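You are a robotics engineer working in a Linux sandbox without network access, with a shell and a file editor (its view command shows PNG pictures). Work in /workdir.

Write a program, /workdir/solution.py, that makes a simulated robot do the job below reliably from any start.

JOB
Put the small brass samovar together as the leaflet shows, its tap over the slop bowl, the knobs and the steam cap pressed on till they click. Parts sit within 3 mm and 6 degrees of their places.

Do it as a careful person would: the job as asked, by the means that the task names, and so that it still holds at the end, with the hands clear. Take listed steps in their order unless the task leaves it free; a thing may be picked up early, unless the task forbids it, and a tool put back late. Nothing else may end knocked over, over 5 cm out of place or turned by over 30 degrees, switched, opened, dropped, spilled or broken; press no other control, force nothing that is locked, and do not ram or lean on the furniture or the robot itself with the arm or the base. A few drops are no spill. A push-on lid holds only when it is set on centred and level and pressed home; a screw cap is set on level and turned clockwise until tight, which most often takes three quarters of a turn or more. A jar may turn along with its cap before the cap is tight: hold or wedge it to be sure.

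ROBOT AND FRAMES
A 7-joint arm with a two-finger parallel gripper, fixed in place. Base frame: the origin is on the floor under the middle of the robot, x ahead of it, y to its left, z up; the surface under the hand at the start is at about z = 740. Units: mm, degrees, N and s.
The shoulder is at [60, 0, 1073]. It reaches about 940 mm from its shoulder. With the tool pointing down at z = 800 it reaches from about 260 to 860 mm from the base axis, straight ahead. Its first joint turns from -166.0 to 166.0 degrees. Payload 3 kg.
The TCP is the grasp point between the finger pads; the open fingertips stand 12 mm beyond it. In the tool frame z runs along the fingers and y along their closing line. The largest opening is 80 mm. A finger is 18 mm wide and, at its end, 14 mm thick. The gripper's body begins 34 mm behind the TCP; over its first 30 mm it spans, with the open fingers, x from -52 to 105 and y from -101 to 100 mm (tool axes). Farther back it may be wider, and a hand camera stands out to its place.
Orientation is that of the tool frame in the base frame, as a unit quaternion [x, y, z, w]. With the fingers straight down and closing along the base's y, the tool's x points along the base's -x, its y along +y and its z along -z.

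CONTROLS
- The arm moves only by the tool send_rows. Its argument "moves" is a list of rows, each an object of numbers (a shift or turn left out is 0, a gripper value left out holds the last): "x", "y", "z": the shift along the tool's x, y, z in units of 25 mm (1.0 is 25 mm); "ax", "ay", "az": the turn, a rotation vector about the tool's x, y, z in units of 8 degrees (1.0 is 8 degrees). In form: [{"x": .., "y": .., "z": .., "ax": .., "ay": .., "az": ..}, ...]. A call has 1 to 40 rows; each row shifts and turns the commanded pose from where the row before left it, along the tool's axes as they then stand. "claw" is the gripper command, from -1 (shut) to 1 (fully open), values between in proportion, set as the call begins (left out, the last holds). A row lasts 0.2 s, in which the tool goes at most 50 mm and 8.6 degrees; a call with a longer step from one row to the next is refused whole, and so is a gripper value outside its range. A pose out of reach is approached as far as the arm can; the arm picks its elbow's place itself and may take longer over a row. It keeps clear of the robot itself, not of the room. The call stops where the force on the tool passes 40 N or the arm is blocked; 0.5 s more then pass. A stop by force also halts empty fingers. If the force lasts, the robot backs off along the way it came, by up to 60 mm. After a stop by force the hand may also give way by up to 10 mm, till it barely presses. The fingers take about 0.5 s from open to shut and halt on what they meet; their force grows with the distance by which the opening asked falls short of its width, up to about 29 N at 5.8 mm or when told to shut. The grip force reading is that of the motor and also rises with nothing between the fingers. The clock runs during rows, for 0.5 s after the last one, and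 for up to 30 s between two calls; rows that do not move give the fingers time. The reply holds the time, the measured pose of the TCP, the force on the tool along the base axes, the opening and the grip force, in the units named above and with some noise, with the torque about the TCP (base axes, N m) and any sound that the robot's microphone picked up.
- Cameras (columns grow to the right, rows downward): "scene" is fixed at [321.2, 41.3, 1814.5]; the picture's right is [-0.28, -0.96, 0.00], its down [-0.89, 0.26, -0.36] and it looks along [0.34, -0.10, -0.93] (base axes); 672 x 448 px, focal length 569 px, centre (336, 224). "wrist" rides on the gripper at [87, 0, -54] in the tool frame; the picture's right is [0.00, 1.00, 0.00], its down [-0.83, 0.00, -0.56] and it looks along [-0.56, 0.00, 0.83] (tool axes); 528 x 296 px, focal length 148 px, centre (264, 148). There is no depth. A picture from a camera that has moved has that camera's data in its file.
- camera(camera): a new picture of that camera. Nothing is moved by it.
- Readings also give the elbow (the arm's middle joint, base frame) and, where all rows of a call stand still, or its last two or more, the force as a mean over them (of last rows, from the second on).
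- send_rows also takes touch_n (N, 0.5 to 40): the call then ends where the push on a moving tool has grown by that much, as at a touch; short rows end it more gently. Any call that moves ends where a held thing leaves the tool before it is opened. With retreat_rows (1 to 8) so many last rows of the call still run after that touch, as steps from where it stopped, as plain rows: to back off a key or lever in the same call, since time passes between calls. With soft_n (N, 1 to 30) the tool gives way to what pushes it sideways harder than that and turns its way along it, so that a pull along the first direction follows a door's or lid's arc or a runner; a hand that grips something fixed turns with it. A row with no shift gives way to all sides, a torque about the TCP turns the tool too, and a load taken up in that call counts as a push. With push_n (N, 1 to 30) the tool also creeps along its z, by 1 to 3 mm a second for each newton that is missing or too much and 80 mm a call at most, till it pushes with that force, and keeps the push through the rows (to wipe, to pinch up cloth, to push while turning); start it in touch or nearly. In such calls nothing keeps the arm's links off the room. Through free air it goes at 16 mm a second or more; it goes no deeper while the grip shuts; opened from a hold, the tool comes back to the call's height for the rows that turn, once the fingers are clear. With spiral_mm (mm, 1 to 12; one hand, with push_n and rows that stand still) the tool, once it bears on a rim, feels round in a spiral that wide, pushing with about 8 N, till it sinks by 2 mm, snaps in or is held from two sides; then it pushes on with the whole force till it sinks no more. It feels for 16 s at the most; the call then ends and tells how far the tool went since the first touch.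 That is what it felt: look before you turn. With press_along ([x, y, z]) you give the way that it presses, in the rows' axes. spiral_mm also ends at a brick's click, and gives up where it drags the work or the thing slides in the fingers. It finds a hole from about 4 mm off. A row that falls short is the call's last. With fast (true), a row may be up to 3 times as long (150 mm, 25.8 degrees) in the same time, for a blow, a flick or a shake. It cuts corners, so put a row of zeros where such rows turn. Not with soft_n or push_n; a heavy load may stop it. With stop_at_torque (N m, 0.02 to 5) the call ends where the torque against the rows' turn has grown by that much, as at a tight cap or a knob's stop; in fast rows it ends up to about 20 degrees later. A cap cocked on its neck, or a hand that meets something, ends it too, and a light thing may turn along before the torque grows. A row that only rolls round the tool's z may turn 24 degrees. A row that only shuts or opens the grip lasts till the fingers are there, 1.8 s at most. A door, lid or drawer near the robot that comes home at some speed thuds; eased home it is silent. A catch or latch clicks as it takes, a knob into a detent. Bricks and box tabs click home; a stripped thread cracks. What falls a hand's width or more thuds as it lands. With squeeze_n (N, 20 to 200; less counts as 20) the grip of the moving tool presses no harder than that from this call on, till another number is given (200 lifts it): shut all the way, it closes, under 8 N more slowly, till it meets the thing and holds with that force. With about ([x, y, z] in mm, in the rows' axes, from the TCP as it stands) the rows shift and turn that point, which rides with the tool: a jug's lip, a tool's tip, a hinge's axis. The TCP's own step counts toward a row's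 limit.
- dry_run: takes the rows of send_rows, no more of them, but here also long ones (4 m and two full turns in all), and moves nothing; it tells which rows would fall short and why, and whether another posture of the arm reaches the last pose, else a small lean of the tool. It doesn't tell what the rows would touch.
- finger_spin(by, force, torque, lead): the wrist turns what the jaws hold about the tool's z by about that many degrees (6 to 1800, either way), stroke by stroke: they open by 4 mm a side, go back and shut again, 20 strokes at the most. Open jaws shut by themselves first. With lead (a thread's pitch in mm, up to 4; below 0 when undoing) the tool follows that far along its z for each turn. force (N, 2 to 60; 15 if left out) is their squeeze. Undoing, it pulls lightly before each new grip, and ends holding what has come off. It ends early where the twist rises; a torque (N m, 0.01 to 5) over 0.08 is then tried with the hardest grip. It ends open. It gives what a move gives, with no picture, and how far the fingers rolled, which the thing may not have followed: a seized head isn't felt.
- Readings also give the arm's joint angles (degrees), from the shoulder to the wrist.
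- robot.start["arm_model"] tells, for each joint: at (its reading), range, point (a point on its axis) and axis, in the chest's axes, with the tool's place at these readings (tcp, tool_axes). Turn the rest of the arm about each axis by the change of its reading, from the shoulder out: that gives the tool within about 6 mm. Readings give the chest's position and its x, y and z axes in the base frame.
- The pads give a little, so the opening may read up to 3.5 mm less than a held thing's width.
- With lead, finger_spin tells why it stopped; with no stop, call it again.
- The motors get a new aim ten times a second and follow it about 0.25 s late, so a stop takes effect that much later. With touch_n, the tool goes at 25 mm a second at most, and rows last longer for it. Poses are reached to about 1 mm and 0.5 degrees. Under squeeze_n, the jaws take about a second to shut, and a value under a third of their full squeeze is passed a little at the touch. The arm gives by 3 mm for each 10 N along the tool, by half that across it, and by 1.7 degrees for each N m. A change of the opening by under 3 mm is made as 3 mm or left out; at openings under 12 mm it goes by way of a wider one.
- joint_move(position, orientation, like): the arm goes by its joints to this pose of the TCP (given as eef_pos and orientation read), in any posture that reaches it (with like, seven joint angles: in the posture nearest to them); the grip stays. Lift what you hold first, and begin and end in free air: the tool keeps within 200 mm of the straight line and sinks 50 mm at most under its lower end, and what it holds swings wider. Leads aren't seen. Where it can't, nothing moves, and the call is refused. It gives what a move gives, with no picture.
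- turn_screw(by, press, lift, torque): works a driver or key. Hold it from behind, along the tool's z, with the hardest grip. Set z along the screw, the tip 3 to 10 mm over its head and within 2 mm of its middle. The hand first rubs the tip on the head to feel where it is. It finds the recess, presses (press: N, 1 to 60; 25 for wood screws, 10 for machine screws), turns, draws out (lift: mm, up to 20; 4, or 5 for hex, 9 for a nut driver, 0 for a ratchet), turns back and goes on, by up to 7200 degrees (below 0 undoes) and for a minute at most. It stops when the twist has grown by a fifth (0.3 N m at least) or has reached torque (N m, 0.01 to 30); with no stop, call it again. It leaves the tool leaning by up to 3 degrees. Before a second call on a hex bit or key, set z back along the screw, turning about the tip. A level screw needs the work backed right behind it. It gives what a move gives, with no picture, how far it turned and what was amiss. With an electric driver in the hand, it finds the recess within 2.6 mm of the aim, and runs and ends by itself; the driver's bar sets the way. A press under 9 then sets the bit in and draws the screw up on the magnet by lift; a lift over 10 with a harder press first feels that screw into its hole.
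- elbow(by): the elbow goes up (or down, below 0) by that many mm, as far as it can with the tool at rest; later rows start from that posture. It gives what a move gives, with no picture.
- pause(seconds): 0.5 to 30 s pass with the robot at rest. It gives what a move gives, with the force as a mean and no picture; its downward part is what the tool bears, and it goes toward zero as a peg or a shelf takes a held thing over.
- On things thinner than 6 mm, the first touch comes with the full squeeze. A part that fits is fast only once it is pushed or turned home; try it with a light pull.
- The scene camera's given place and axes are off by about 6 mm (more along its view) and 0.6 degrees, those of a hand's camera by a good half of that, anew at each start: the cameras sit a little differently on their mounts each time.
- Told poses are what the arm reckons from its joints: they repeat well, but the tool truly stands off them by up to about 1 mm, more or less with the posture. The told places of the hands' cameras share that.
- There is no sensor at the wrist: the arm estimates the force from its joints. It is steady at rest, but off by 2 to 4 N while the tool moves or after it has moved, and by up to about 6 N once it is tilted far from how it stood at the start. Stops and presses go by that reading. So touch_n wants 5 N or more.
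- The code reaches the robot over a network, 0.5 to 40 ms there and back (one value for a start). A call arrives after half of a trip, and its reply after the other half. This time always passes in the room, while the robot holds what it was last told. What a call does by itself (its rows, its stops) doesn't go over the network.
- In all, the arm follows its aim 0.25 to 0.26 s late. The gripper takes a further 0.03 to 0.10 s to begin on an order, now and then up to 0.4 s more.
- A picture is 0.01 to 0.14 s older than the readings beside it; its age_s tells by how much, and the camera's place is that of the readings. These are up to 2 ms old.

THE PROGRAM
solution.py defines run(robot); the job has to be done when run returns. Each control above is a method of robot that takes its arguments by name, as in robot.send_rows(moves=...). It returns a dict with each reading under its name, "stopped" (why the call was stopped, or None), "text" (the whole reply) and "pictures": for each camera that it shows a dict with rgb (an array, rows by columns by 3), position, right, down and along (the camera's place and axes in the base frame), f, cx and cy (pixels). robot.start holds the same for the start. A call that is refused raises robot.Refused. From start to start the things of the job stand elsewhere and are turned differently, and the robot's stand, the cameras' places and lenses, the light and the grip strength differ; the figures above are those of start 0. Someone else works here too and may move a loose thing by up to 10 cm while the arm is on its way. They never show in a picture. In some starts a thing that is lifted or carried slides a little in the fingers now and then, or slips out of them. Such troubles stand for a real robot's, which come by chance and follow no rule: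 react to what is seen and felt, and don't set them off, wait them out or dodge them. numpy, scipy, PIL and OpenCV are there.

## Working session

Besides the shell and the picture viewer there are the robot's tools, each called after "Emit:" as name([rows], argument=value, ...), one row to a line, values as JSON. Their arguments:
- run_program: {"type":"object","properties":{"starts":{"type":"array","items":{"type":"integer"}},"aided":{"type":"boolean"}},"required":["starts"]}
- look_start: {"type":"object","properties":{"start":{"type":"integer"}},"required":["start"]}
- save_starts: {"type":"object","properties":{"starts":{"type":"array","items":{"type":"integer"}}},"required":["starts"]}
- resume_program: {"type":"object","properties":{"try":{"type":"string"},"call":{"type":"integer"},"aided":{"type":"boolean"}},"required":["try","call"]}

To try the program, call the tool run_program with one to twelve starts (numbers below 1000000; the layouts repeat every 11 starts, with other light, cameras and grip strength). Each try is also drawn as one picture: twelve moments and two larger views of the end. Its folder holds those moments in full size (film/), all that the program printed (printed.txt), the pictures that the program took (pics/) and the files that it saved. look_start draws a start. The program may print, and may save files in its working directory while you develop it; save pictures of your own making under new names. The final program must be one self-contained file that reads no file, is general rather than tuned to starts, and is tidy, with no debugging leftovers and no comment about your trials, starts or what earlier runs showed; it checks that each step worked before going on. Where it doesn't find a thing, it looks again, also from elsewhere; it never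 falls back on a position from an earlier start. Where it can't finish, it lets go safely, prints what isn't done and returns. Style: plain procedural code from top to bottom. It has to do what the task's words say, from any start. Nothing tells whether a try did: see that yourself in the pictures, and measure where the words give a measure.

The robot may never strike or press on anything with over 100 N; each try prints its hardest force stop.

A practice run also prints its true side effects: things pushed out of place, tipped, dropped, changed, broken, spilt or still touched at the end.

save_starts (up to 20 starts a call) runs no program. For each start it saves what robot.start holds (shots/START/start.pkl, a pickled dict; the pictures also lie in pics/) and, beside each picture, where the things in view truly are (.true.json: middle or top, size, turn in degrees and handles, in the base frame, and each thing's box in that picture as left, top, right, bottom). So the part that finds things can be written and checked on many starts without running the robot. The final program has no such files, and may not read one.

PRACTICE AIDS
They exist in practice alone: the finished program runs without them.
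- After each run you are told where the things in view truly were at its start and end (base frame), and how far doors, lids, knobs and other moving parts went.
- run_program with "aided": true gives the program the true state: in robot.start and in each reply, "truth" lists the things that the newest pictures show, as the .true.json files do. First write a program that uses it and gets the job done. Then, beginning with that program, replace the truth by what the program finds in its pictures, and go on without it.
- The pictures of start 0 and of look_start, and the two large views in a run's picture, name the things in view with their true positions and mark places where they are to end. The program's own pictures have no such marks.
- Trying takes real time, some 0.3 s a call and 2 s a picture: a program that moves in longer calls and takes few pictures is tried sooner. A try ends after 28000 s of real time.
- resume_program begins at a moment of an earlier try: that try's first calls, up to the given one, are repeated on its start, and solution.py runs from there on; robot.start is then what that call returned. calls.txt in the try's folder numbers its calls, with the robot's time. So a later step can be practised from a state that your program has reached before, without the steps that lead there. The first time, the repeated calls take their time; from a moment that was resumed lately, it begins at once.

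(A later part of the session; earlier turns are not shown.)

```bash
cd /workdir; cat src/c_vision.py src/d_fit.py
```

```text
# ---------------------------------------------------------------- poses and pictures

def pose(position=(0, 0, 0), yaw=0.0, pitch=0.0):
    """A pose turned by yaw about z and then leaning by pitch, so that its -z points forward along its x."""
    matrix = np.eye(4)
    matrix[:3, :3] = Rotation.from_euler("ZY", [yaw, -pitch], degrees=True).as_matrix()
    matrix[:3, 3] = position
    return matrix


def twist(step):
    """The small motion given by three shifts and a rotation vector."""
    matrix = np.eye(4)
    matrix[:3, :3] = Rotation.from_rotvec(step[3:], degrees=True).as_matrix()
    matrix[:3, 3] = step[:3]
    return matrix


def raised(matrix, height):
    return pose((0, 0, height)) @ matrix


def at_height(matrix, height):
    return raised(matrix, height - matrix[2, 3])


def inverse(matrix):
    return np.linalg.inv(matrix)


def carry(matrix, points):
    return np.asarray(points, float) @ matrix[:3, :3].T + matrix[:3, 3]


def yaw_of(matrix):
    return np.degrees(np.arctan2(-matrix[0, 1], matrix[1, 1]))


def tilt_of(matrix):
    return np.degrees(np.arccos(np.clip(matrix[2, 2], -1, 1)))


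def apart(first, second):
    return np.linalg.norm(first[:3, 3] - second[:3, 3])


def wrapped(angle, period=360.0):
    return (angle + period / 2) % period - period / 2


def prepare(picture, correction, hand=None, opening=0.0):
    """A picture with its corrected camera pose and its colour gradients at twice the resolution."""
    told = np.eye(4)
    told[:3] = np.array([picture[key] for key in ("right", "down", "along", "position")]).T
    told[:3, :3] = Rotation.from_matrix(told[:3, :3]).as_matrix()
    rgb = np.asarray(picture["rgb"], np.float32) / 255
    gain = np.clip(0.36 / np.median(rgb[..., 1]), 0.7, 2.0)
    rough = np.log(cv2.GaussianBlur(rgb, (0, 0), 0.6) * gain + 0.12)
    channels = np.dstack([rough.mean(axis=2), 2.5 * (rough[..., 0] - rough[..., 1]), 1.6 * (rough[..., 2] - rough[..., 1])])
    fine = cv2.resize(channels.astype(np.float32), None, fx=2, fy=2, interpolation=cv2.INTER_CUBIC)
    gx, gy = cv2.Scharr(fine, -1, 1, 0, scale=1 / 16), cv2.Scharr(fine, -1, 0, 1, scale=1 / 16)
    tensor = np.dstack([(gx * gx - gy * gy).sum(axis=2), 2 * (gx * gy).sum(axis=2)])
    return {"told": told, "camera": told @ correction, "f": picture["f"], "rgb": rgb, "tensor": tensor,
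            "centre": np.array([picture["cx"], picture["cy"]]) - 0.5, "hand": hand, "opening": opening}


def project(view, points):
    local = carry(inverse(view["camera"]), points)
    return view["centre"] + view["f"] * local[..., :2] / np.maximum(local[..., 2:], 1.0)


def onto_plane(view, pixels, height):
    """Where the rays through these pixels meet a level plane."""
    flat = (np.asarray(pixels, float) - view["centre"]) / view["f"]
    rays = np.concatenate([flat, np.ones_like(flat[..., :1])], axis=-1) @ view["camera"][:3, :3].T
    eye = view["camera"][:3, 3]
    return eye + rays * (height - eye[2]) / np.minimum(rays[..., 2:], -1e-3)


def in_frame(view, pixels, margin=3):
    size = np.array(view["rgb"].shape[1::-1])
    return ((pixels > margin) & (pixels < size - 1 - margin)).all(axis=-1)


def sample(image, pixels):
    """Interpolated image values at an array of pixel positions of shape (rows, columns, 2)."""
    return cv2.remap(image, pixels.astype(np.float32), None, cv2.INTER_LINEAR)


def edge_strength(view, pixels, normals):
    """The colour change per pixel across the given normals, less the change along them."""
    tensor = sample(view["tensor"], pixels * 2 + 0.5)
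    nx, ny = normals[..., 0], normals[..., 1]
    return np.sqrt(np.maximum(tensor[..., 0] * (nx * nx - ny * ny) + tensor[..., 1] * 2 * nx * ny, 0))


# ---------------------------------------------------------------- what a model shows to a camera

def solid_edges(piece, eye, spacing):
    """Points along a solid's creases and outlines as seen from eye, with their tangents and outline flags."""
    section = piece["section"]
    eye = carry(inverse(piece["frame"]), eye)
    reach, bearing = np.hypot(eye[0], eye[1]), np.arctan2(eye[1], eye[0])
    sides = np.roll(section, -1, axis=0) - section
    lengths = np.linalg.norm(sides, axis=1)
    normals = np.stack([sides[:, 1], -sides[:, 0]], axis=1) / lengths[:, None]
    start, end = np.radians(piece["arc"])
    rows = []
    for i, (r, z) in enumerate(section):
        if r > 0:
            count = int(np.clip(r * (end - start) / spacing, 12, 120))
            a = start + (np.arange(count) + 0.5) * (end - start) / count
            facing = [n[0] * (reach * np.cos(a - bearing) - r) + n[1] * (eye[2] - z) > 0 for n in normals[[i - 1, i]]]
            outline = facing[0] != facing[1]
            keep = outline | (facing[0] & (normals[i - 1] @ normals[i] < 0.8))
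            rows.append(np.stack([r * np.cos(a), r * np.sin(a), z + 0 * a, -np.sin(a), np.cos(a), 0 * a, outline], 1)[keep])
        along = normals[i, 0] * reach
        offset = normals[i, 0] * r + normals[i, 1] * (z - eye[2])
        if abs(offset) < abs(along) and r + section[(i + 1) % len(section), 0] > 0 and end - start > 6:
            count = max(1, round(lengths[i] / spacing))
            rr, zz = (section[i] + sides[i] * ((np.arange(count) + 0.5) / count)[:, None]).T
            dr, dz = sides[i] / lengths[i]
            for a in bearing + np.arccos(offset / along) * np.array([-1, 1]):
                rest = np.tile([dr * np.cos(a), dr * np.sin(a), dz, 1], (count, 1))
                rows.append(np.column_stack([rr * np.cos(a), rr * np.sin(a), zz, rest]))
    rows = np.vstack(rows)
    return carry(piece["frame"], rows[:, :3]), rows[:, 3:6] @ piece["frame"][:3, :3].T, rows[:, 6] > 0


def hidden(view, points, things):
    """Which points the given (name, pose) pairs or the gripper hide from the camera."""
    rays = view["camera"][:3, 3] - points
    distances = np.linalg.norm(rays, axis=1, keepdims=True)
    rays = rays / distances
    covered = np.zeros(len(points), bool)
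    for name, where in things:
        offsets = where[:3, 3] - points
        along = np.maximum((offsets * rays).sum(axis=1), 0)
        if not len(points) or ((offsets ** 2).sum(axis=1) - along ** 2).min() > EXTENTS[name] ** 2:
            continue
        for piece in MODELS[name]:
            into = inverse(where @ piece["frame"])
            origins, directions = carry(into, points), rays @ into[:3, :3].T
            radius, height = piece["section"].max(axis=0)
            middle = (np.array([0, 0, height / 2]) - origins)
            nearest = (middle * directions).sum(axis=1)
            half = np.sqrt(np.maximum(radius ** 2 + height ** 2 / 4 - (middle ** 2).sum(axis=1) + nearest ** 2, 0))
            test = np.flatnonzero((half > 0) & (nearest + half > 0) & ~covered)
            first, last = np.maximum(nearest - half, 0.3)[test, None], (nearest + half)[test, None]
            steps = first + (last - first) * np.linspace(0, 1, int(np.hypot(2 * radius, height) / 1.5) + 4)
            x, y, z = (origins[test, k, None] + steps * directions[test, k, None] for k in range(3))
            rows = np.clip(z * 4 + 3.5, 0, piece["filled"].shape[0] - 1).astype(int)
            columns = np.minimum(np.hypot(x, y) * 4 + 0.5, piece["filled"].shape[1] - 1).astype(int)
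            covered[test] = piece["filled"][rows, columns].any(axis=1)
    if view["hand"] is not None:
        into = inverse(view["hand"])
        eye, ends = carry(into, view["camera"][:3, 3]), carry(into, points)
        for plane in (-10.0, -5.0, 0.0, 5.0, 10.0):
            share = (plane - eye[0]) / np.where(abs(ends[:, 0] - eye[0]) > 1e-6, ends[:, 0] - eye[0], 1e-6)
            _, y, z = (eye + share[:, None] * (ends - eye)).T
            beyond = abs(y) - view["opening"] / 2
            flare = np.clip((z - 5) * 0.68, 0, 12.5)
            finger = (z > -10.5) & (beyond > np.minimum(flare, 3) - 1.0) & (beyond < 15.5 + flare)
            covered |= (share > 0) & (share < 1.03) & (finger | ((z > 31) & (abs(y) < 105)))
    return covered


def visible_edges(view, name, where, others=(), first=0):
    """A model's edge points that the camera sees: points and tangents in its own frame, and outline flags."""
    eye = view["camera"][:3, 3]
    spacing = 1.5 * np.linalg.norm(eye - where[:3, 3]) / view["f"]
    found = [solid_edges(piece, carry(inverse(where), eye), spacing) for piece in MODELS[name][first:]]
    points, tangents, outline = (np.concatenate(column) for column in zip(*found))
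    placed = carry(where, points)
    keep = in_frame(view, project(view, placed))
    keep[keep] = ~hidden(view, placed[keep], [(name, where), *others])
    return points[keep], tangents[keep], outline[keep]


def pixels_and_normals(view, where, points, tangents):
    pixels = project(view, carry(where, points))
    along = project(view, carry(where, points + 0.1 * tangents)) - pixels
    along /= np.linalg.norm(along, axis=1, keepdims=True) + 1e-9
    return pixels, along[:, ::-1] * (1, -1)


def nearest_edges(view, pixels, normals, reach):
    """How far along its normal the nearest picture edge lies from each pixel, and that edge's strength."""
    offsets = np.arange(-int(reach * 4) - 1, int(reach * 4) + 2) / 4
    profile = edge_strength(view, pixels[:, None] + offsets[:, None] * normals[:, None], normals[:, None])
    before, middle, after = profile[:, :-2], profile[:, 1:-1], profile[:, 2:]
    merit = ((middle > before) & (middle >= after)) * np.sqrt(middle) * np.exp(-(offsets[1:-1] / reach) ** 2 * 1.5)
    rows, best = np.arange(len(pixels)), merit.argmax(axis=1)
    a, b, c = before[rows, best], middle[rows, best], after[rows, best]
    shift = offsets[best + 1] + 0.125 * (a - c) / np.minimum(a - 2 * b + c, -1e-9)
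    found = merit[rows, best] > 0
    return np.where(found, shift, 0), np.where(found, b, 0)


def clarity(strength):
    """An edge's strength on a scale from 0 (grain) to 1 (plain to see)."""
    return strength ** 2 / (strength ** 2 + 0.05 ** 2)

# ---------------------------------------------------------------- fitting a model to pictures

def edge_scores(view, poses, points, tangents):
    """How well the edge points match the picture for each of many poses that lie close together."""
    _, normals = pixels_and_normals(view, poses[len(poses) // 2], points, tangents)
    pixels = project(view, np.einsum("kij,nj->kni", poses[:, :3, :3], points) + poses[:, None, :3, 3])
    return np.sqrt(np.minimum(edge_strength(view, pixels, normals), 0.25)).mean(axis=1)


def search(views, things, span, pivot, others=()):
    """The motion of things, as one piece, that best lays their edges onto the pictures, out of a grid of motions.
    The span is how far it goes each way: three shifts along the pivot's axes and three turns about them."""
    seen = [(view, where, *visible_edges(view, name, where, [*things[:k], *things[k + 1:], *others])[:2])
            for view in views for k, (name, where) in enumerate(things)]
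    seen = [entry for entry in seen if len(entry[2]) >= 8]
    if not seen:
        return np.eye(4)
    pixel = min(apart(view["camera"], where) / view["f"] for view, where, _, _ in seen)
    placed = np.vstack([carry(inverse(pivot) @ where, points) for _, where, points, _ in seen])
    levers = np.sqrt((placed ** 2).sum(axis=1).mean() - (placed ** 2).mean(axis=0))
    counts = np.array(span) * (1, 1, 1, *np.radians(levers)) / pixel / 0.7
    while np.prod(2 * np.ceil(counts) + 1) > 5000:
        counts *= 0.9
    shares = np.meshgrid(*(np.linspace(-1, 1, 2 * n + 1) if n else 0 for n in np.ceil(counts).astype(int)))
    shares = np.stack(shares, axis=-1).reshape(-1, 6)
    motions = np.tile(np.eye(4), (len(shares), 1, 1))
    motions[:, :3, :3] = Rotation.from_rotvec((shares * span)[:, 3:], degrees=True).as_matrix()
    motions[:, :3, 3] = (shares * span)[:, :3]
    motions = pivot @ motions @ inverse(pivot)
    every = len(placed) // 500 + 1
    scores = sum(len(points) * edge_scores(view, motions @ where, points[::every], tangents[::every])
                 for view, where, points, tangents in seen)
    return motions[np.argmax(scores * (1 - 0.05 * np.linalg.norm(shares, axis=1)))]


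def edge_equations(view, where, points, tangents, reach):
    """Each point's distance to its picture edge, that match's weight, and the distance's slope per mm of motion."""
    pixels, normals = pixels_and_normals(view, where, points, tangents)
    shift, strength = nearest_edges(view, pixels, normals, reach)
    local = carry(inverse(view["camera"]) @ where, points)
    slope = np.column_stack([normals, -(normals * local[:, :2]).sum(axis=1) / local[:, 2]]) * view["f"] / local[:, 2:]
    weight = clarity(strength) / (1 + (shift / (0.3 * reach)) ** 2) ** 2
    return shift, weight, slope @ view["camera"][:3, :3].T


def motion_slopes(slope, placed, frame):
    """Turn slopes per mm in the base frame into slopes per shift along, and degree about, the axes of a frame."""
    slope = slope @ frame[:3, :3]
    return np.hstack([slope, np.radians(np.cross(carry(inverse(frame), placed), slope))])


def shift_onto_edges(views, things, freedom, pivot, others=(), reach=2.5):
    """The motion that pulls things, as one piece, onto the picture edges, and the share of their edges that match.
    Freedom is how far they may well be off: three shifts along the pivot's axes and three turns about them."""
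    freedom, total = np.array(freedom, float), np.zeros(6)
    motion, match = np.eye(4), 0.0
    for number, reach in enumerate(np.geomspace(reach, 1.75, 16)):
        if number in (0, 8):
            moved = [(name, motion @ where) for name, where in things]
            seen = [(view, things[k][1], *visible_edges(view, *moved[k], [*moved[:k], *moved[k + 1:], *others])[:2])
                    for view in views for k in range(len(things))]
            seen = [entry for entry in seen if len(entry[2]) >= 8]
        if not seen:
            return motion, 0.0
        normal, right, weights = np.eye(6), -total.copy(), []
        for view, where, points, tangents in seen:
            shift, weight, slope = edge_equations(view, motion @ where, points, tangents, reach)
            rows = motion_slopes(slope, carry(motion @ where, points), pivot) * freedom
            normal += rows.T @ (rows * weight[:, None])
            right += rows.T @ (shift * weight)
            weights.append(weight)
        total += 1.5 * np.linalg.solve(normal, right)
        motion = pivot @ twist(total * freedom) @ inverse(pivot)
        match = np.concatenate(weights).mean()
    return motion, match


def refine(views, name, where, freedom, others=(), pivot=None, reach=2.5):
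    """One part's pose pulled onto the picture edges, and the share of its edges that match."""
    motion, match = shift_onto_edges(views, [(name, where)], freedom, where if pivot is None else pivot, others, reach)
    return motion @ where, match


def locate(views, things, span, pivot, others=()):
    """The motion within a span that lays things onto the picture edges, and the share of their edges that match."""
    rough = search(views, things, span, pivot, others)
    moved = [(name, rough @ where) for name, where in things]
    fine, match = shift_onto_edges(views, moved, np.minimum(span, (1, 1, 1, 2, 2, 2)), pivot, others, 2.0)
    return fine @ rough, match


def gripper_edges(opening):
    """Points along the edges of both fingers and the palm, and their tangents, in the hand's frame."""
    starts, ends = (GRIPPER_EDGES + (0, opening / 2, 0)).transpose(1, 0, 2)
    points = np.linspace(starts, ends, 10).reshape(-1, 3)
    tangents = np.tile((ends - starts) / np.linalg.norm(ends - starts, axis=1, keepdims=True), (10, 1))
    return np.vstack([points, points * (1, -1, 1)]), np.vstack([tangents, tangents * (1, -1, 1)])


def rough_mount(views):
    """The shift of the wrist camera from its told place that lays the gripper's edges onto the pictures."""
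    points, tangents = gripper_edges(views[0]["opening"])
    shifts = np.mgrid[-9:9.1:0.75, -9:9.1:0.75, -14:14.1:1].reshape(3, -1).T
    scores = 0
    for view in views:
        hands = np.repeat(view["hand"][None], len(shifts), axis=0)
        hands[:, :3, 3] -= shifts @ view["told"][:3, :3].T
        scores = scores + edge_scores({**view, "camera": view["told"]}, hands, points[::2], tangents[::2])
    return pose(shifts[scores.argmax()])


def fit_mount(views, mount, things=()):
    """The wrist camera's offset from its told place, from the gripper's edges and those of things on the table."""
    names, poses = [name for name, _ in things], [where for _, where in things]
    freedom = np.array([4, 4, 4, 0.4, 0.4, 0.4] + [5, 5, 3] * len(things))
    seen = [(view, None, *gripper_edges(view["opening"])) for view in views]
    seen += [(view, k, *visible_edges(view, name, where, things[:k] + things[k + 1:])[:2])
             for view in views for k, (name, where) in enumerate(things)]
    for reach in np.geomspace(3.5, 1.75, 30):
        normal, right = np.eye(len(freedom)), np.zeros(len(freedom))
        right[3:6] = -Rotation.from_matrix(mount[:3, :3]).as_rotvec(degrees=True) / freedom[3:6]
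        for view, k, points, tangents in seen:
            if len(points) < 8:
                continue
            view["camera"] = view["told"] @ mount
            where = view["hand"] if k is None else poses[k]
            shift, weight, slope = edge_equations(view, where, points, tangents, reach)
            rows = np.zeros((len(points), len(freedom)))
            rows[:, :6] = -motion_slopes(slope, carry(where, points), view["camera"])
            if k is not None:
                rows[:, 6 + 3 * k:9 + 3 * k] = motion_slopes(slope, carry(where, points), where)[:, [0, 1, 5]]
                rows[:, 8 + 3 * k] *= names[k] not in ROUND
                weight = weight * 0.3
            rows *= freedom
            normal += rows.T @ (rows * weight[:, None])
            right += rows.T @ (shift * weight)
        step = 1.5 * np.linalg.solve(normal, right) * freedom
        mount = mount @ twist(step[:6])
        poses = [where @ pose((x, y, 0), turn) for where, (x, y, turn) in zip(poses, step[6:].reshape(-1, 3))]
    for view in views:
        view["camera"] = view["told"] @ mount
    return mount
```

```bash
cd /workdir; cat src/e_find.py src/f_motion.py
```

```text
# ---------------------------------------------------------------- finding parts on the table

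WORK_AREA = np.array([(300, -600), (945, 600)])


def ramp(values, low, high):
    return np.clip((values - low) / (high - low), 0, 1)


def tints(rgb):
    """Each pixel's redness, blueness and brightness, on scales on which a shadow changes the last alone."""
    logs = np.log(cv2.GaussianBlur(rgb, (0, 0), 0.7) + 0.02)
    return np.dstack([logs[..., 0] - logs[..., 1], logs[..., 2] - logs[..., 1], logs[..., 1]])


def table_tint(view):
    pixels = tints(view["rgb"]).reshape(-1, 3)
    greenest = np.median(pixels[pixels[:, 0] < np.percentile(pixels[:, 0], 40)], axis=0)
    return np.median(pixels[(abs(pixels - greenest)[:, :2] < 0.08).all(axis=1)], axis=0)


def add_colours(view, table):
    """Add to a view how much each pixel looks like any thing and like each material, and which pixels count."""
    red, blue, light = (tints(view["rgb"]) - table).transpose(2, 0, 1)
    thing = np.maximum(ramp(np.hypot(red, 0.7 * blue), 0.08, 0.18), ramp(-light, 0.9, 1.3))
    view.update(thing=thing, brass=thing * ramp(-blue - 0.35 * red, 0.0, 0.12), copper=ramp(red + 0.4 * blue, 0.25, 0.4),
                dark=thing * ramp(-light, 0.3, 0.6) * ramp(blue, -0.3, -0.15),
                white=thing * ramp(blue, -0.05, 0.03) * ramp(light, -0.8, -0.1))
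    view["wood"] = view["copper"]
    ground = onto_plane(view, np.dstack(np.indices(thing.shape)[::-1]), TABLE)
    gripper = hidden(view, ground.reshape(-1, 3), []).reshape(thing.shape)
    view["clear"] = ~grown(gripper, 2)
    view["work"] = ((ground[..., :2] > WORK_AREA[0]) & (ground[..., :2] < WORK_AREA[1])).all(axis=2)
    view["pale"] = thing * ramp(light, -0.6, -0.2)
    view["plain"] = view["work"] | (np.maximum(view["brass"], view["copper"]) > 0.6)


def widened(image, radius):
    return cv2.dilate(image, cv2.getStructuringElement(cv2.MORPH_ELLIPSE, (2 * int(radius) + 1,) * 2))


def grown(mask, radius):
    return widened(mask.astype(np.uint8), radius) > 0


def silhouette(view, name, where):
    """The pixels that a part covers, and the share of the part that is inside the picture."""
    pixel = np.linalg.norm(view["camera"][:3, 3] - where[:3, 3]) / view["f"]
    pixels = project(view, carry(where, SURFACES[name][::int(np.clip(pixel ** 2 / 1.5, 1, 3))]))
    inside = in_frame(view, pixels, 0)
    mask = np.zeros(view["rgb"].shape[:2], np.uint8)
    columns, rows = np.round(pixels[inside]).astype(int).T
    mask[rows, columns] = 1
    return cv2.morphologyEx(mask, cv2.MORPH_CLOSE, np.ones((3 if pixel > 0.9 else 5,) * 2)) > 0, inside.mean()


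def unexplained(view, things):
    """The pixels that neither the gripper nor any of the known things accounts for.
    What is dark or white in front of the samovar's brass counts as something else."""
    free = view["clear"].copy()
    odd = grown(cv2.blur(view["dark"] + view["white"] * (view["brass"] < 0.1), (3, 3)) > 0.7, 2)
    for name, where in things:
        covered = grown(silhouette(view, name, where)[0], 2)
        if name in ("stand", *built) and MODELS[name][0]["colour"] == "brass":
            covered &= ~odd
        free &= ~covered
    return free


def overlap(view, free, name, where):
    """How well a part's silhouette matches the picture in shape and colour, and how much of it could be judged."""
    mask, inside = silhouette(view, name, where)
    free = free & view["plain"]
    seen = mask & free
    if seen.sum() < 12:
        return 0.0, 0.0
    around = grown(mask, int(np.clip(np.sqrt(mask.sum()) / 4, 2, 8))) & ~mask & free
    shape = view["thing"][seen].sum() / (seen.sum() + view["thing"][around].sum())
    colour = min(1.0, view[MODELS[name][0]["colour"]][seen].mean() / 0.4)
    return shape * colour, inside * seen.sum() / mask.sum()


def middle_of(name, where):
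    """A level frame at the middle of a part."""
    return pose(carry(where, SURFACES[name].mean(axis=0)))


def resting(name, tilt, turn=0.0, roll=0.0):
    """The pose of a part that lies on the table at the origin, tilted so far from upright."""
    tilted = pose(yaw=turn, pitch=tilt) @ pose(yaw=roll)
    return raised(tilted, TABLE - carry(tilted, SURFACES[name])[:, 2].min())


def lowest_points(points, leans):
    """The height of the lowest of the points for each of these leans of their frame."""
    return (points[:, [0, 2]] @ np.array([np.sin(np.radians(leans)), np.cos(np.radians(leans))])).min(axis=0)


def tipped_stances(name, step):
    """The ways in which a part may lie after a fall: at each tilt at which its middle is lowest, turned in steps."""
    stances, tilts = [], np.arange(10, 183, 2)
    for roll in range(0, 360, step if name in ("teapot", "body") else 360):
        heights = -lowest_points(carry(pose(yaw=roll), SURFACES[name] - SURFACES[name].mean(axis=0)), tilts)
        for tilt in tilts[1:-1][(heights[1:-1] < heights[:-2]) & (heights[1:-1] <= heights[2:])]:
            stances += [resting(name, tilt, turn, roll) for turn in range(0, 360, step if tilt < 180 else 360)]
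    return stances


def slide_onto(view, free, name, where, pixel):
    """Shift a part over the table, or over the samovar's lid, to where it best covers the patch round a pixel."""
    if "lid" in built and apart(pose(onto_plane(view, pixel, world["lid"][2, 3] + 20)), raised(world["lid"], 20)) < 56:
        where = raised(where, world["lid"][2, 3] + 12.5 - TABLE)
    middle = middle_of(name, where)[:3, 3]
    where = pose(onto_plane(view, pixel, middle[2]) - middle) @ where
    evidence = ((view["thing"] - 0.5) * (free & view["plain"])).astype(np.float32)
    for _ in range(2):
        mask = silhouette(view, name, where)[0]
        if not mask.any():
            break
        x, y, width, height = cv2.boundingRect(mask.astype(np.uint8))
        span = int(max(width, height) / 3) + 2
        window = np.pad(evidence, span)[y:y + height + 2 * span, x:x + width + 2 * span]
        fit = cv2.matchTemplate(window, mask[y:y + height, x:x + width].astype(np.float32), cv2.TM_CCORR)
        middle = middle_of(name, where)[:3, 3]
        target = project(view, middle) + cv2.minMaxLoc(cv2.GaussianBlur(fit, (3, 3), 0))[3] - span
        where = pose(onto_plane(view, target, middle[2]) - middle) @ where
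    return where


def patches(view, free):
    """The middle and the pixels of each unexplained patch in a view."""
    marked = (view["thing"] > 0.5) & free & view["work"]
    count, labels, sizes, middles = cv2.connectedComponentsWithStats(marked.astype(np.uint8))
    return [(middles[k], labels == k) for k in range(1, count) if sizes[k, cv2.CC_STAT_AREA] >= 16]


def best_turn(views, name, where, others=(), turns=range(0, 360, 6)):
    """Turn a part about its axis to where the edges of its tap, spout, pins or bow match the pictures best."""
    scores = []
    for turn in turns:
        turned, score = where @ pose(yaw=turn), 0.0
        for view in views:
            points, tangents, _ = visible_edges(view, name, turned, others, first=1)
            if len(points):
                pixels, normals = pixels_and_normals(view, turned, points, tangents)
                shift, strength = nearest_edges(view, pixels, normals, 2.0)
                score += (np.sqrt(np.minimum(strength, 0.25)) * np.exp(-(shift / 1.5) ** 2) - 0.12).sum()
        scores.append(score)
    return where @ pose(yaw=turns[int(np.argmax(scores))])


def best_views(views, frees, name, where):
    """The numbers of up to three views that show most of a part from nearest by."""
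    distances = [np.linalg.norm(view["camera"][:3, 3] - where[:3, 3]) for view in views]
    shares = np.array([overlap(view, free, name, where)[1] for view, free in zip(views, frees)])
    return [k for k in np.argsort(-shares ** 2 / np.square(distances))[:3] if shares[k] > 0.4]


def rate(views, frees, name, where, others=()):
    """Fit a candidate to the views that show it best. Gives a score from 0 to 1 and the fitted pose."""
    best = best_views(views, frees, name, where)
    if not best:
        return 0.0, where
    edges = 0.45
    if name != "key block":
        turning = 6.0 * (name not in ROUND or 5 < tilt_of(where) < 175)
        motion, edges = locate([views[k] for k in best], [(name, where)], (7, 7, 0, 0, 0, turning), middle_of(name, where), others)
        where = motion @ where
    shapes, shares = np.array([overlap(views[k], frees[k], name, where) for k in best]).T
    return np.average(shapes, weights=shares + 1e-6) * np.sqrt(min(edges / 0.5, 1.2)), where


def candidates(views, frees, name, stances, others=(), tries=2):
    """Scored poses for a part: the best of its stances at each unexplained patch of its colour and size."""
    size = np.ptp(SURFACES[name], axis=0).max()
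    spots = [(np.linalg.norm(onto_plane(view, middle, TABLE) - view["camera"][:3, 3]), k, middle, mask)
             for k, (view, free) in enumerate(zip(views, frees)) for middle, mask in patches(view, free)]
    found = []
    for distance, k, middle, mask in sorted(spots, key=lambda spot: spot[0]):
        view, free = views[k], frees[k]
        across = np.sqrt(mask.sum()) * distance / view["f"]
        if not 0.25 < across / size < 2.2 or view[MODELS[name][0]["colour"]][mask].mean() < 0.2:
            continue
        if any(score > 0.45 and mask[silhouette(view, name, where)[0]].sum() > 0.5 * mask.sum() for score, where in found):
            continue
        tried = [slide_onto(view, free, name, stance, middle) for stance in stances]
        shapes = [np.prod(np.power(overlap(view, free, name, where), (1, 0.25))) for where in tried]
        found += [rate(views, frees, name, tried[j], others) for j in np.argsort(shapes)[::-1][:tries] if shapes[j] > 0.45]
    found.sort(key=lambda entry: -entry[0])
    if found and name in ("body", "teapot") and tilt_of(found[0][1]) < 5:
        near = [views[k] for k in best_views(views, frees, name, found[0][1])]
        found[0] = rate(views, frees, name, best_turn(near, name, found[0][1], others), others)
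    return found


def guesses_at(views, name, stances, spot, others):
    """The stances that best cover the patch at a spot in close views, with one upright and one upside down."""
    frees = [unexplained(view, others) for view in views]
    spots = [(mask.sum() / (20 + np.linalg.norm(middle - project(view, spot))) ** 3, k, middle)
             for k, (view, free) in enumerate(zip(views, frees)) for middle, mask in patches(view, free)]
    if not spots:
        return []
    _, k, middle = max(spots, key=lambda entry: entry[0])
    tried = [slide_onto(views[k], frees[k], name, stance, middle) for stance in stances]
    tried.sort(key=lambda where: -sum(overlap(view, free, name, where)[0] for view, free in zip(views, frees)))
    standing = [[where for where in tried[12:] if abs(tilt_of(where) - tilt) < 1][:1] for tilt in (0, 180)]
    return tried[:12] + standing[0] + standing[1]


def best_fit(views, name, guesses, others):
    """Fit each guess to close views, first as it rests and then freely. Gives the best score and its pose."""
    frees = [unexplained(view, others) for view in views]

    def scored(where, match):
        shapes, shares = np.array([overlap(view, free, name, where) for view, free in zip(views, frees)]).T
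        return np.mean(0.7 + (shapes - 0.7) * shares) * np.sqrt(match / 0.5), where

    fits = [(0.0, np.eye(4))]
    for where in guesses:
        turning = 12 * (name not in ROUND or 5 < tilt_of(where) < 175)
        motion, match = locate(views, [(name, where)], (8, 8, 0, 0, 0, turning), middle_of(name, where), others)
        fits.append(scored(motion @ where, match))
    for _, where in sorted(fits[1:], key=lambda fit: -fit[0])[:4]:
        for reach in (9, 6, 4, 2.5):
            where, match = refine(views, name, where, (3, 3, 3, 8, 8, 8), others, middle_of(name, where), reach)
        score, where = scored(where, match)
        fits.append((score / 1.1, where))
    say('  fits', ' | '.join('%.2f %s' % (score, AXIS(where)) for score, where in sorted(fits, key=lambda fit: -fit[0])[:3]))
    return max(fits, key=lambda fit: fit[0])


def upright_stances(name):
    turns = {"stand": range(0, 360, 15), "body": range(0, 360, 60), "teapot": range(0, 180, 45), "key block": range(0, 90, 10)}
    return [resting(name, 0, turn) for turn in turns.get(name, [0])]


def find_upright(views, wanted, things, least):
    """Look for the wanted parts, standing upright. Gives those that score enough as (name, pose) pairs."""
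    wanted, found = list(wanted), []
    frees = [unexplained(view, things) for view in views]
    offers = [(score, name, where) for name in sorted(set(wanted))
              for score, where in candidates(views, frees, name, upright_stances(name), things)]
    for score, name, where in sorted(offers, key=lambda offer: -offer[0]):
        if score > least and name in wanted and not any(clash((name, where), other) for other in things + found):
            wanted.remove(name)
            found.append((name, where))
    return found


def clash(first, second):
    """Whether two things would stand in the same place on the table."""
    radii = [MODELS[name][0]["section"][:, 0].max() for name, _ in (first, second)]
    return np.linalg.norm(first[1][:2, 3] - second[1][:2, 3]) < 0.7 * sum(radii)


# ---------------------------------------------------------------- moving the hand
# The hand's frame is the tool's, turned so that z is up and the camera is behind when the fingers point down.

TOOL = np.diag([-1.0, 1.0, -1.0, 1.0])
SHOULDER = np.array([60.0, 0.0, 1073.0])
CAMERA = (-87.0, 0.0, 54.0)


def bearing_of(position):
    return np.degrees(np.arctan2(position[1] - SHOULDER[1], position[0] - SHOULDER[0]))


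def note(reply):
    """Keep a reply's readings, and follow the held part, or mark that it is gone."""
    hand = np.eye(4)
    hand[:3, :3] = Rotation.from_quat(reply["orientation"]).as_matrix()
    hand[:3, 3] = reply["eef_pos"]
    sounds = " ".join(line for line in reply["text"].splitlines() if line.startswith("heard"))
    arm.update(hand=hand @ TOOL, opening=reply["grip_width"], push=reply["force"][2], joints=reply["joint angles"],
               clicked=arm.get("clicked", False) or "snap" in sounds or "click" in sounds)
    if held:
        world[held["name"]] = arm["hand"] @ held["pose"]
        if abs(arm["opening"] - held["grip"].width) > 4.5 or "left the tool" in reply["text"]:
            held.clear()


def coordinates(hand):
    """A hand pose as position, lean (a rotation vector) and yaw, with the yaw counted the way the wrist turns."""
    axis = np.array([-hand[1, 2], hand[0, 2], 0.0])
    lean = Rotation.from_rotvec(axis * tilt_of(hand) / max(np.linalg.norm(axis), 1e-9), degrees=True)
    middle = bearing_of(hand[:3, 3]) + 45
    yaw = yaw_of(lean.inv().as_matrix() @ hand[:3, :3])
    return np.array([*hand[:3, 3], *lean.as_rotvec(degrees=True), middle + wrapped(yaw - middle)])


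def placed_at(numbers):
    return twist(numbers[:6]) @ pose(yaw=numbers[6])


def between(first, last, step):
    """Hand poses on the straight way from one pose to another, at most step mm and 8 degrees apart."""
    start, change = coordinates(first), coordinates(last) - coordinates(first)
    count = int(max(np.linalg.norm(change[:3]) / step, (np.linalg.norm(change[3:6]) + abs(change[6])) / 8)) + 1
    return [placed_at(here) for here in np.linspace(start, start + change, count + 1)[1:]]


def rows_along(way):
    """The rows that take the commanded pose through a list of hand poses."""
    steps = [TOOL @ inverse(first) @ last @ TOOL for first, last in zip(way, way[1:])]
    numbers = [[*step[:3, 3] / 25, *Rotation.from_matrix(step[:3, :3]).as_rotvec(degrees=True) / 8] for step in steps]
    return [dict(zip(("x", "y", "z", "ax", "ay", "az"), map(float, row))) for row in numbers]


def move(robot, *waypoints, step=40.0, halts=True, **options):
    """Go through the waypoints in straight lines. Tells whether the hand got to the last."""
    way, loaded = [arm["aim"]], bool(held)
    for waypoint in waypoints:
        way += between(way[-1], waypoint, step)
        if step > 10 and (halts or waypoint is waypoints[-1]):
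            way += way[-1:] * 2
    for first in range(0, len(way) - 1, 40):
        part = way[first:first + 41]
        reply = robot.send_rows(moves=rows_along(part), **options)
        note(reply)
        arm["aim"] = part[-1].copy()
        if "on the row's line" in reply["text"]:
            arm["aim"] = min((hand for a, b in zip(part, part[1:]) for hand in between(a, b, 0.2)),
                             key=lambda hand: apart(hand, arm["hand"]))
        elif reply["stopped"] or "out of reach" in reply["text"]:
            arm["aim"] = arm["hand"]
        if reply["stopped"] or "out of reach" in reply["text"] or loaded != bool(held):
            return False
    if step > 10:
        arm["aim"] = placed_at(0.7 * coordinates(arm["aim"]) + 0.3 * coordinates(arm["hand"]))
    return apart(arm["hand"], way[-1]) < 6


def claw(width):
    return float(np.clip(width / 40 - 1, -1, 1))


def set_fingers(robot, width):
    reply = robot.send_rows(moves=[{"x": 0.0}] * 3, claw=claw(width))
    note(reply)
    if reply["stopped"]:
        arm["aim"] = arm["hand"]
    return not reply["stopped"]


def raise_elbow(robot):
    """Bring the elbow back up if turning the wrist has swung it to one side."""
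    if abs(arm["joints"][2]) > 15:
        try:
            note(robot.elbow(by=150))
        except robot.Refused:
            pass


def look(robot):
    view = prepare(robot.camera(camera="wrist")["pictures"]["wrist"], arm["mount"], arm["hand"], arm["opening"])
    if "tint" in room:
        add_colours(view, room["tint"])
    return view
```

```bash
cd /workdir; cat src/g_plan.py src/h_look.py
```

```text
# ---------------------------------------------------------------- keeping clear of things

MAP_CORNER, MAP_SHAPE, MAP_CELL = np.array([100.0, -800.0]), (550, 800), 2.0


def box(xs, ys, zs, spacing=5.0):
    """Points on the faces of a box."""
    axes = [np.linspace(*span, int((span[1] - span[0]) / spacing) + 2) for span in (xs, ys, zs)]
    points = np.stack(np.meshgrid(*axes), axis=-1).reshape(-1, 3)
    return points[((points == points.min(axis=0)) | (points == points.max(axis=0))).any(axis=1)]


def disc(radius, height, spacing=7.0):
    points = np.mgrid[-radius:radius + 1:spacing, -radius:radius + 1:spacing, height:height + 1].reshape(3, -1).T
    return points[np.hypot(points[:, 0], points[:, 1]) <= radius]


FINGER = np.vstack([box((-9, 9), (0, 14.5), (-12, 5), 4), box((-9, 9), (2, 20), (5, 13), 4),
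                    box((-9, 9), (2, 26.5), (13, 34))])
PALM = np.vstack([box((-16, 16), (-100, 100), (34, 38)), box((-32, 32), (-102, 102), (40, 100), 7),
                  box((32, 52), (-50, 50), (46, 100), 7), box((-105, -32), (-50, 50), (38, 80), 7),
                  disc(65, 100), disc(120, 170, 12)])


def gripper_points(opening):
    """Points on the gripper and the wrist, in the hand's frame."""
    finger = FINGER + (0, opening / 2, 0)
    return np.vstack([finger, finger * (1, -1, 1), PALM])


def hand_points(opening):
    """Points on the gripper and on what it holds, in the hand's frame."""
    load = [carry(held["pose"], SURFACES[held["name"]][::5])] if held else []
    return np.vstack([gripper_points(opening), *load])


def everything_but(*names):
    return [(name, where) for name, where in world.items() if name not in names]


def obstacles():
    return everything_but(held.get("name"))


def cells(points):
    return tuple(np.clip(np.round((points[:, :2] - MAP_CORNER) / MAP_CELL), 0, np.subtract(MAP_SHAPE, 1)).astype(int).T)


def find_backdrop(views):
    """The heights of a map that holds the leaflet alone, as a steep slope that rises from its foot."""
    ground = np.dstack([*(np.indices(MAP_SHAPE) * MAP_CELL + MAP_CORNER[:, None, None]), np.full(MAP_SHAPE, TABLE)])
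    covered, seen = np.ones(MAP_SHAPE, bool), np.zeros(MAP_SHAPE, bool)
    for view in views:
        pixels = project(view, ground)
        shown = in_frame(view, pixels) & (sample(np.float32(unexplained(view, everything_but())), pixels) > 0.9)
        covered &= ~shown | (sample(np.float32(view["pale"]), pixels) > 0.5)
        seen |= shown
    large = cv2.morphologyEx(np.uint8(covered & seen & (ground[..., 0] > 800)), cv2.MORPH_OPEN, np.ones((5, 40)))
    behind = np.maximum.accumulate(large, axis=0).cumsum(axis=0) * MAP_CELL
    return np.float32(TABLE + np.where(behind > 0, np.minimum(15 + 3.5 * behind, 350), 0))


def height_map(things, margin):
    """How high things stand over each cell of the table, with each widened by a margin."""
    heights = room["backdrop"].copy()
    for name, where in things:
        points = carry(where, SURFACES[name]).astype(np.float32)
        np.maximum.at(heights, cells(points), points[:, 2])
    return widened(heights, margin / MAP_CELL)


def clearance(heights, hand, points):
    """How far the hand could sink before one of the points, which ride with it, meets something."""
    placed = carry(hand, points)
    return (placed[:, 2] - heights[cells(placed)]).min()


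def stretch(hand):
    """How far the wrist is from the shoulder with the hand at this pose."""
    flange = carry(hand, (0, 0, 210)) - SHOULDER
    along = flange @ hand[:3, 2]
    return np.hypot(np.sqrt(max(flange @ flange - along ** 2, 0)) - 88, along)


def reachable(hand):
    return 250 < stretch(hand) < 710 and abs(coordinates(hand)[6] - bearing_of(hand[:3, 3]) - 45) < 150


def awkwardness(hand, points, maps, lift):
    """The cost of working at a hand pose, coming from lift mm above it. Infinite where that can't be done."""
    if not (reachable(hand) and reachable(raised(hand, lift))):
        return np.inf
    placed = carry(hand, points)
    tight, wide = (heights[cells(placed)] for heights in maps)
    if (placed[:, 2] - tight).min() < 0.5:
        return np.inf
    crowding = ramp(-(placed[:, 2] - wide)[wide > TABLE].min(initial=8), -8, 4)
    turn = wrapped(yaw_of(hand) - bearing_of(hand[:3, 3])) / 90
    return 2.5 * crowding + 0.6 * turn ** 2 + tilt_of(hand) / 12 + 1.5 * ramp(stretch(hand), 694, 710)


def swept_levels(offsets, heights, cell):
    """How high the TCP must be over each cell for points that ride with it to clear, however the hand is turned."""
    radii = np.hypot(offsets[:, 0], offsets[:, 1])
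    return np.max([widened(heights, (inner + 8) / cell + 0.5) - offsets[radii >= inner, 2].min()
                   for inner in np.arange(0, radii.max(), 8)], axis=0)


def cheapest_way(costs, levels, first, last):
    """The cells along the cheapest way over a grid, where a step costs by its cell, its length and its climb."""
    numbers = np.arange(costs.size).reshape(costs.shape)
    sources, targets, weights = [], [], []
    for step in ((0, 1), (1, 0), (1, 1), (1, -1), (1, 2), (2, 1), (1, -2), (2, -1)):
        here, there = numbers[2:-2, 2:-2].ravel(), np.roll(numbers, np.negative(step), (0, 1))[2:-2, 2:-2].ravel()
        length = np.hypot(np.hypot(*step), levels.flat[here] - levels.flat[there])
        sources, targets = sources + [here], targets + [there]
        weights.append(length * (costs.flat[here] + costs.flat[there]))
    graph = coo_matrix((np.concatenate(weights), (np.concatenate(sources), np.concatenate(targets))), (costs.size,) * 2)
    previous = dijkstra(graph, directed=False, indices=numbers[last], return_predecessors=True)[1]
    way = [numbers[first]]
    while previous[way[-1]] >= 0:
        way.append(previous[way[-1]])
    return np.column_stack(np.unravel_index(way, costs.shape))


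def route(goal):
    """Hand poses on a way to the goal that keeps a held part low, and over bare table as far as can be."""
    start, end, cell = coordinates(arm["hand"]), coordinates(goal), 3 * MAP_CELL
    heights = height_map(obstacles(), 10)[::3, ::3]
    levels = swept_levels(carry(arm["hand"], hand_points(arm["opening"])) - start[:3], heights, cell) + 10
    ground = np.dstack(np.indices(heights.shape)) * cell + MAP_CORNER
    out = np.linalg.norm(ground - SHOULDER[:2], axis=2)
    farthest = max(np.linalg.norm(np.array([start, end])[:, :2] - SHOULDER[:2], axis=1).max(), 680)
    crowded = cv2.GaussianBlur(np.float32(widened(heights, 2) > TABLE), (0, 0), 3)
    costs = 25 + levels - levels.min() + 80 * crowded + 10 * np.maximum(0, np.maximum(out - farthest, 380 - out))
    first, last = (tuple(np.round((numbers[:2] - MAP_CORNER) / cell).astype(int)) for numbers in (start, end))
    way = cheapest_way(costs, levels / cell, first, last)
    places = np.vstack([start[:2], ground[tuple(way[1:-1].T)], end[:2]])
    needed = levels[tuple(np.vstack([first, way[1:-1], last]).T)]
    along = np.concatenate([[0], np.linalg.norm(np.diff(places, axis=0), axis=1).cumsum()])
    needed[-1] = max(needed[-1], end[2])
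    needed = np.max(needed - 2.5 * abs(along - along[:, None]), axis=1)
    ease = np.cumsum((farthest + 20 - np.linalg.norm(places - SHOULDER[:2], axis=1)).clip(10, 200) ** 2)
    turns = start[3:] + np.outer((ease - ease[0]) / (ease[-1] - ease[0]), end[3:] - start[3:])
    return [placed_at(numbers) for numbers in np.column_stack([places, needed, turns])] + [goal]


def way_over(goal):
    """The corners of a way to the goal that leads over everything."""
    points, heights = hand_points(80), height_map(obstacles(), 12)
    top = max(hand[2, 3] - clearance(heights, hand, points) + 20 for hand in between(arm["hand"], goal, 14.0))
    top = max(top, arm["hand"][2, 3], goal[2, 3])
    return [at_height(arm["aim"], top), at_height(goal, top), goal]


def travel(robot, goal, **options):
    return move(robot, *way_over(goal), **options)


def in_reach(robot, goal):
    """Whether the joints let a leaning hand travel to a pose. Where they let an upright one go is known."""
    if tilt_of(goal) < 30:
        return True
    up, over, _ = way_over(goal)
    across = between(up, over, 40.0)
    way = [arm["aim"], up, *across[::len(across) // 30 + 1], over, goal]
    return "every row is in reach" in robot.dry_run(moves=rows_along(way))["text"]


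# ---------------------------------------------------------------- the leaflet

# How a part is held: the height of the grasp over its foot, the opening before, in and after the hold, and the
# turns of the hand against the part that its shape allows. Body and ring are held from inside.
Handling = namedtuple("Handling", "height before width after turns")
ANY = range(0, 360, 15)
HANDLING = {
    "ash cup": Handling(23, 56, 34.8, 48, ANY), "slop bowl": Handling(22, 78, 57, 70, ANY), "collar": Handling(38, 79, 58.5, 72, ANY),
    "grate": Handling(20, 32, 11.3, 18, ANY), "body": Handling(91, 56, 73.8, 60, ANY), "key": Handling(43, 46, 26.7, 38, (0, 180)),
    "tube": Handling(128, 60, 37.8, 50, ANY), "ring": Handling(23, 56, 72.6, 60, ANY),
    "lid": Handling(27, 62, 48, 58, [turn for turn in range(0, 360, 5) if 25 <= turn % 90 <= 65]),
    "steam cap": Handling(15, 36, 14.7, 24, ANY), "knob": Handling(19, 38, 17.3, 27, ANY), "second knob": Handling(19, 38, 17.3, 27, ANY),
    "crown": Handling(36, 79, 58, 72, ANY), "teapot": Handling(60, 66, 47, 62, (60, 75, 90, 105, 120, 240, 255, 270, 285, 300)),
    "sieve": Handling(43, 66, 44, 60, ANY), "china lid": Handling(28, 36, 13.6, 30, ANY)}

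# Where a part goes, in the leaflet's order: the part that centres it, its place in that part's frame,
# the height of its foot over the table, and how deep it goes in.
Seat = namedtuple("Seat", "guide offset height depth")
SEATS = {
    "ash cup": Seat("stand", (0, 0), 16, 10), "slop bowl": Seat("stand", BOWL_RING, 4, 4),
    "collar": Seat("stand", (0, 0), 16, 22), "grate": Seat("collar", (0, 0), 45, 15), "body": Seat("collar", (0, 0), 50, 18),
    "key": Seat("body", TAP, 76, 21), "tube": Seat("body", (0, 0), 53, 20), "ring": Seat("body", (0, 0), 139, 7),
    "lid": Seat("tube", (0, 0), 150, 40), "steam cap": Seat("lid", VENT, 161.5, 9), "knob": Seat("lid", PINS[0], 161.5, 10),
    "second knob": Seat("lid", PINS[1], 161.5, 10), "crown": Seat("tube", (0, 0), 176, 14),
    "teapot": Seat("crown", (0, 0), 206, 10), "sieve": Seat("teapot", (0, 0), 232, 30), "china lid": Seat("sieve", (0, 0), 265, 7)}
PRESSED = ("steam cap", "knob", "second knob")


def top_of(name, where):
    return carry(where, SURFACES[name])[:, 2].max()


def level(where, height=None):
    return pose((*where[:2, 3], where[2, 3] if height is None else height), yaw_of(where))


def seat_of(name):
    seat = SEATS[name]
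    yaw = yaw_of(world["body" if name == "key" else "stand"])
    return pose((*carry(world[seat.guide], (*seat.offset, 0))[:2], TABLE + seat.height), yaw)


def sits_well(name, where):
    off = inverse(seat_of(name)) @ where
    turned = 0 if name in ROUND else abs(wrapped(yaw_of(off), 180 if name == "key" else 360))
    return np.hypot(*off[:2, 3]) < 3 and abs(off[2, 3]) < 2.8 and tilt_of(off) < 5 and turned < 5


def over_seat(name, where, within):
    return "stand" in world and SEATS[name].guide in world and apart(level(where, 0), level(seat_of(name), 0)) < within


# ---------------------------------------------------------------- looking for parts

LOOKOUTS = [(560, -280), (560, 0), (560, 280), (770, 280), (780, 0), (770, -280)]
OUTSKIRTS = [(620, -520), (400, -400), (380, -130), (380, 130), (400, 400), (620, 520)]


def survey(robot):
    """Look over the table, find how the camera sits on the hand, and find every part."""
    views = []
    for x, y in LOOKOUTS:
        move(robot, pose((x, y, TABLE + 230)), claw=1.0)
        views.append(look(robot))
    arm["mount"] = fit_mount(views, rough_mount(views[:3]))
    room["tint"] = table_tint(views[1])
    for view in views:
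        add_colours(view, room["tint"])
    for least in (0.65, 0.55, 0.45):
        wanted = [name for name in MODELS if name not in world and name != "key"]
        world.update(find_upright(views, wanted, everything_but(), least))
        if least == 0.65 or len(wanted) > 5:
            arm["mount"] = fit_mount(views, arm["mount"], everything_but("key block"))
    if "key block" in world:
        world["key"] = raised(world["key block"], 6)
    room["backdrop"] = find_backdrop(views)


def viewpoint(hand, heights):
    """The nearest hand pose to this one that is in reach and clear of everything."""
    hand = hand.copy()
    for _ in range(40):
        clear = raised(hand, max(0, 15 - clearance(heights, hand, hand_points(80))))
        if stretch(clear) < 700:
            break
        hand[:2, 3] *= 0.985
    return clear


def look_from(robot, hand):
    travel(robot, viewpoint(hand, height_map(obstacles(), 12)))
    raise_elbow(robot)
    return look(robot)


def look_round(robot, name, spot):
    """Close views of a part at a spot, from the three sides from which it is seen best."""
    heights, sides = height_map(obstacles(), 12), []
    for turn in range(-90, 151, 30):
        hand = viewpoint(pose(spot, bearing_of(spot) + turn) @ pose((20, 0, 25 + EXTENTS[name] / 2)), heights)
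        eye = {"camera": hand @ pose(CAMERA), "hand": None}
        sides.append((apart(hand, pose(spot)) + 300 * hidden(eye, np.array([spot]), everything_but(name))[0], turn, hand))
    three = min((three for three in combinations(sides, 3) if np.diff([turn for _, turn, _ in three]).min() >= 60),
                key=lambda three: sum(cost for cost, _, _ in three) - min(three[2][1] - three[0][1], 210) / 4)
    return [look_from(robot, hand) for _, _, hand in three]


def inspect(robot, name, rough):
    """Find how a part lies near a rough pose: on the table, on the samovar or in its seat. Tells whether it is there."""
    spot, others = middle_of(name, rough)[:3, 3], everything_but(name)
    world[name] = rough
    views = look_round(robot, name, spot)
    del world[name]
    guesses = guesses_at(views, name, upright_stances(name) + tipped_stances(name, 20), spot, others)
    if over_seat(name, rough, 60):
        guesses += [raised(seat_of(name), share * SEATS[name].depth) for share in (0, 0.5, 1)]
    score, where = best_fit(views, name, guesses, others)
    say('inspect', name, 'at', spot, '%.2f' % score, AXIS(where), TRUTH.get(NAMES[name]))
    if score > 0.45:
        world[name] = where
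    return name in world


def search_for(robot, name):
    """Find a part that isn't where it was: look round its last place, then all over the table."""
    last = world.pop(name, None)
    spots = [] if last is None else [last[:2, 3] + offset for offset in ((10, 0), (-40, 90), (-40, -90))]
    stances = upright_stances(name) + (tipped_stances(name, 60) if name in SEATS else [])
    views, inspected = [], []
    for count, (x, y) in enumerate(spots + LOOKOUTS + OUTSKIRTS):
        views = views[-3:] + [look_from(robot, pose((x, y, TABLE + 190), bearing_of((x, y)) / 2))]
        if count == 0:
            continue
        frees = [unexplained(view, everything_but()) for view in views]
        found = candidates(views, frees, name, stances, everything_but())
        say('search', name, [(round(float(s), 2), AXIS(w)) for s, w in found[:3]])
        if name not in SEATS and found and found[0][0] > 0.55:
            world[name] = found[0][1]
            return True
        likely = [where for score, where in found[:3] if score > 0.3 and name in SEATS]
        if count == 2 and spots and name in SEATS and over_seat(name, last, 60):
            likely.append(seat_of(name))
        for where in likely:
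            if all(apart(middle_of(name, where), place) > 25 for place in inspected):
                inspected.append(middle_of(name, where))
                if inspect(robot, name, where):
                    return True
    return False


def find_again(robot, name):
    """Search for a thing, and take what stands on it to have gone along."""
    in_block = "key" in world and "key block" in world and apart(world["key"], raised(world["key block"], 6)) < 10
    if in_block and name in ("key", "key block"):
        name, riders = "key block", ["key"]
    else:
        riders = list(built) if name == "stand" else []
    last = world.get(name)
    riding = {rider: inverse(last) @ world.pop(rider) for rider in riders}
    found = search_for(robot, name)
    if riders:
        world.setdefault(name, last)
        world.update({rider: world[name] @ where for rider, where in riding.items()})
    return found


def gone_from(view):
    """The loose things at whose places a view shows the bare table."""
    gone = []
    for name, where in everything_but("key", *built):
        mask, inside = silhouette(view, name, where)
        seen = mask & view["clear"] & view["plain"]
        if inside * seen.sum() > 0.7 * mask.sum() > 40 and view["thing"][seen].mean() < 0.25:
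            gone.append(name)
    return gone


def fit_standing(views, name, where, span):
    """A part's pose and match, taking it to stand as it is thought to unless the pictures clearly say otherwise."""
    others, pivot = everything_but(name), middle_of(name, where)
    turning = 4 * (name not in ROUND or tilt_of(where) > 10)
    motion, match = locate(views, [(name, where)], (span, span, 0, 0, 0, turning), pivot, others)
    where = motion @ where
    loose, better = refine(views, name, where, (2, 2, 2, 4, 4, turning), others, motion @ pivot, reach=4)
    say('  fit', name, 'match %.2f' % match, 'loose %.2f' % better, vec(inverse(where) @ loose))
    if better > match + 0.06 and (abs(loose - where)[2, 3] > 2.5 or tilt_of(inverse(where) @ loose) > 3 + 60 / EXTENTS[name]):
        return loose, better
    return where, match


def sight(views, name):
    """Fit a loose part to close views. Tells whether it is there."""
    others, where = everything_but(name), world[name]
    if name not in ROUND and len(views) == 1 and tilt_of(where) < 10:
        where = locate(views, [(name, where)], (6, 6, 0, 0, 0, 0), level(where), others)[0] @ where
        where = best_turn(views, name, where, others, range(0, 180 if name == "key" else 360, 4))
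    where, match = fit_standing(views, name, where, 6 if len(views) == 1 else 2)
    shape = overlap(views[-1], views[-1]["clear"], name, where)[0]
    say('sight', name, P(where), 'match %.2f shape %.2f' % (match, shape), ERR(name, where))
    if match < 0.2 or shape < 0.4:
        return False
    world[name] = where
    return True
```

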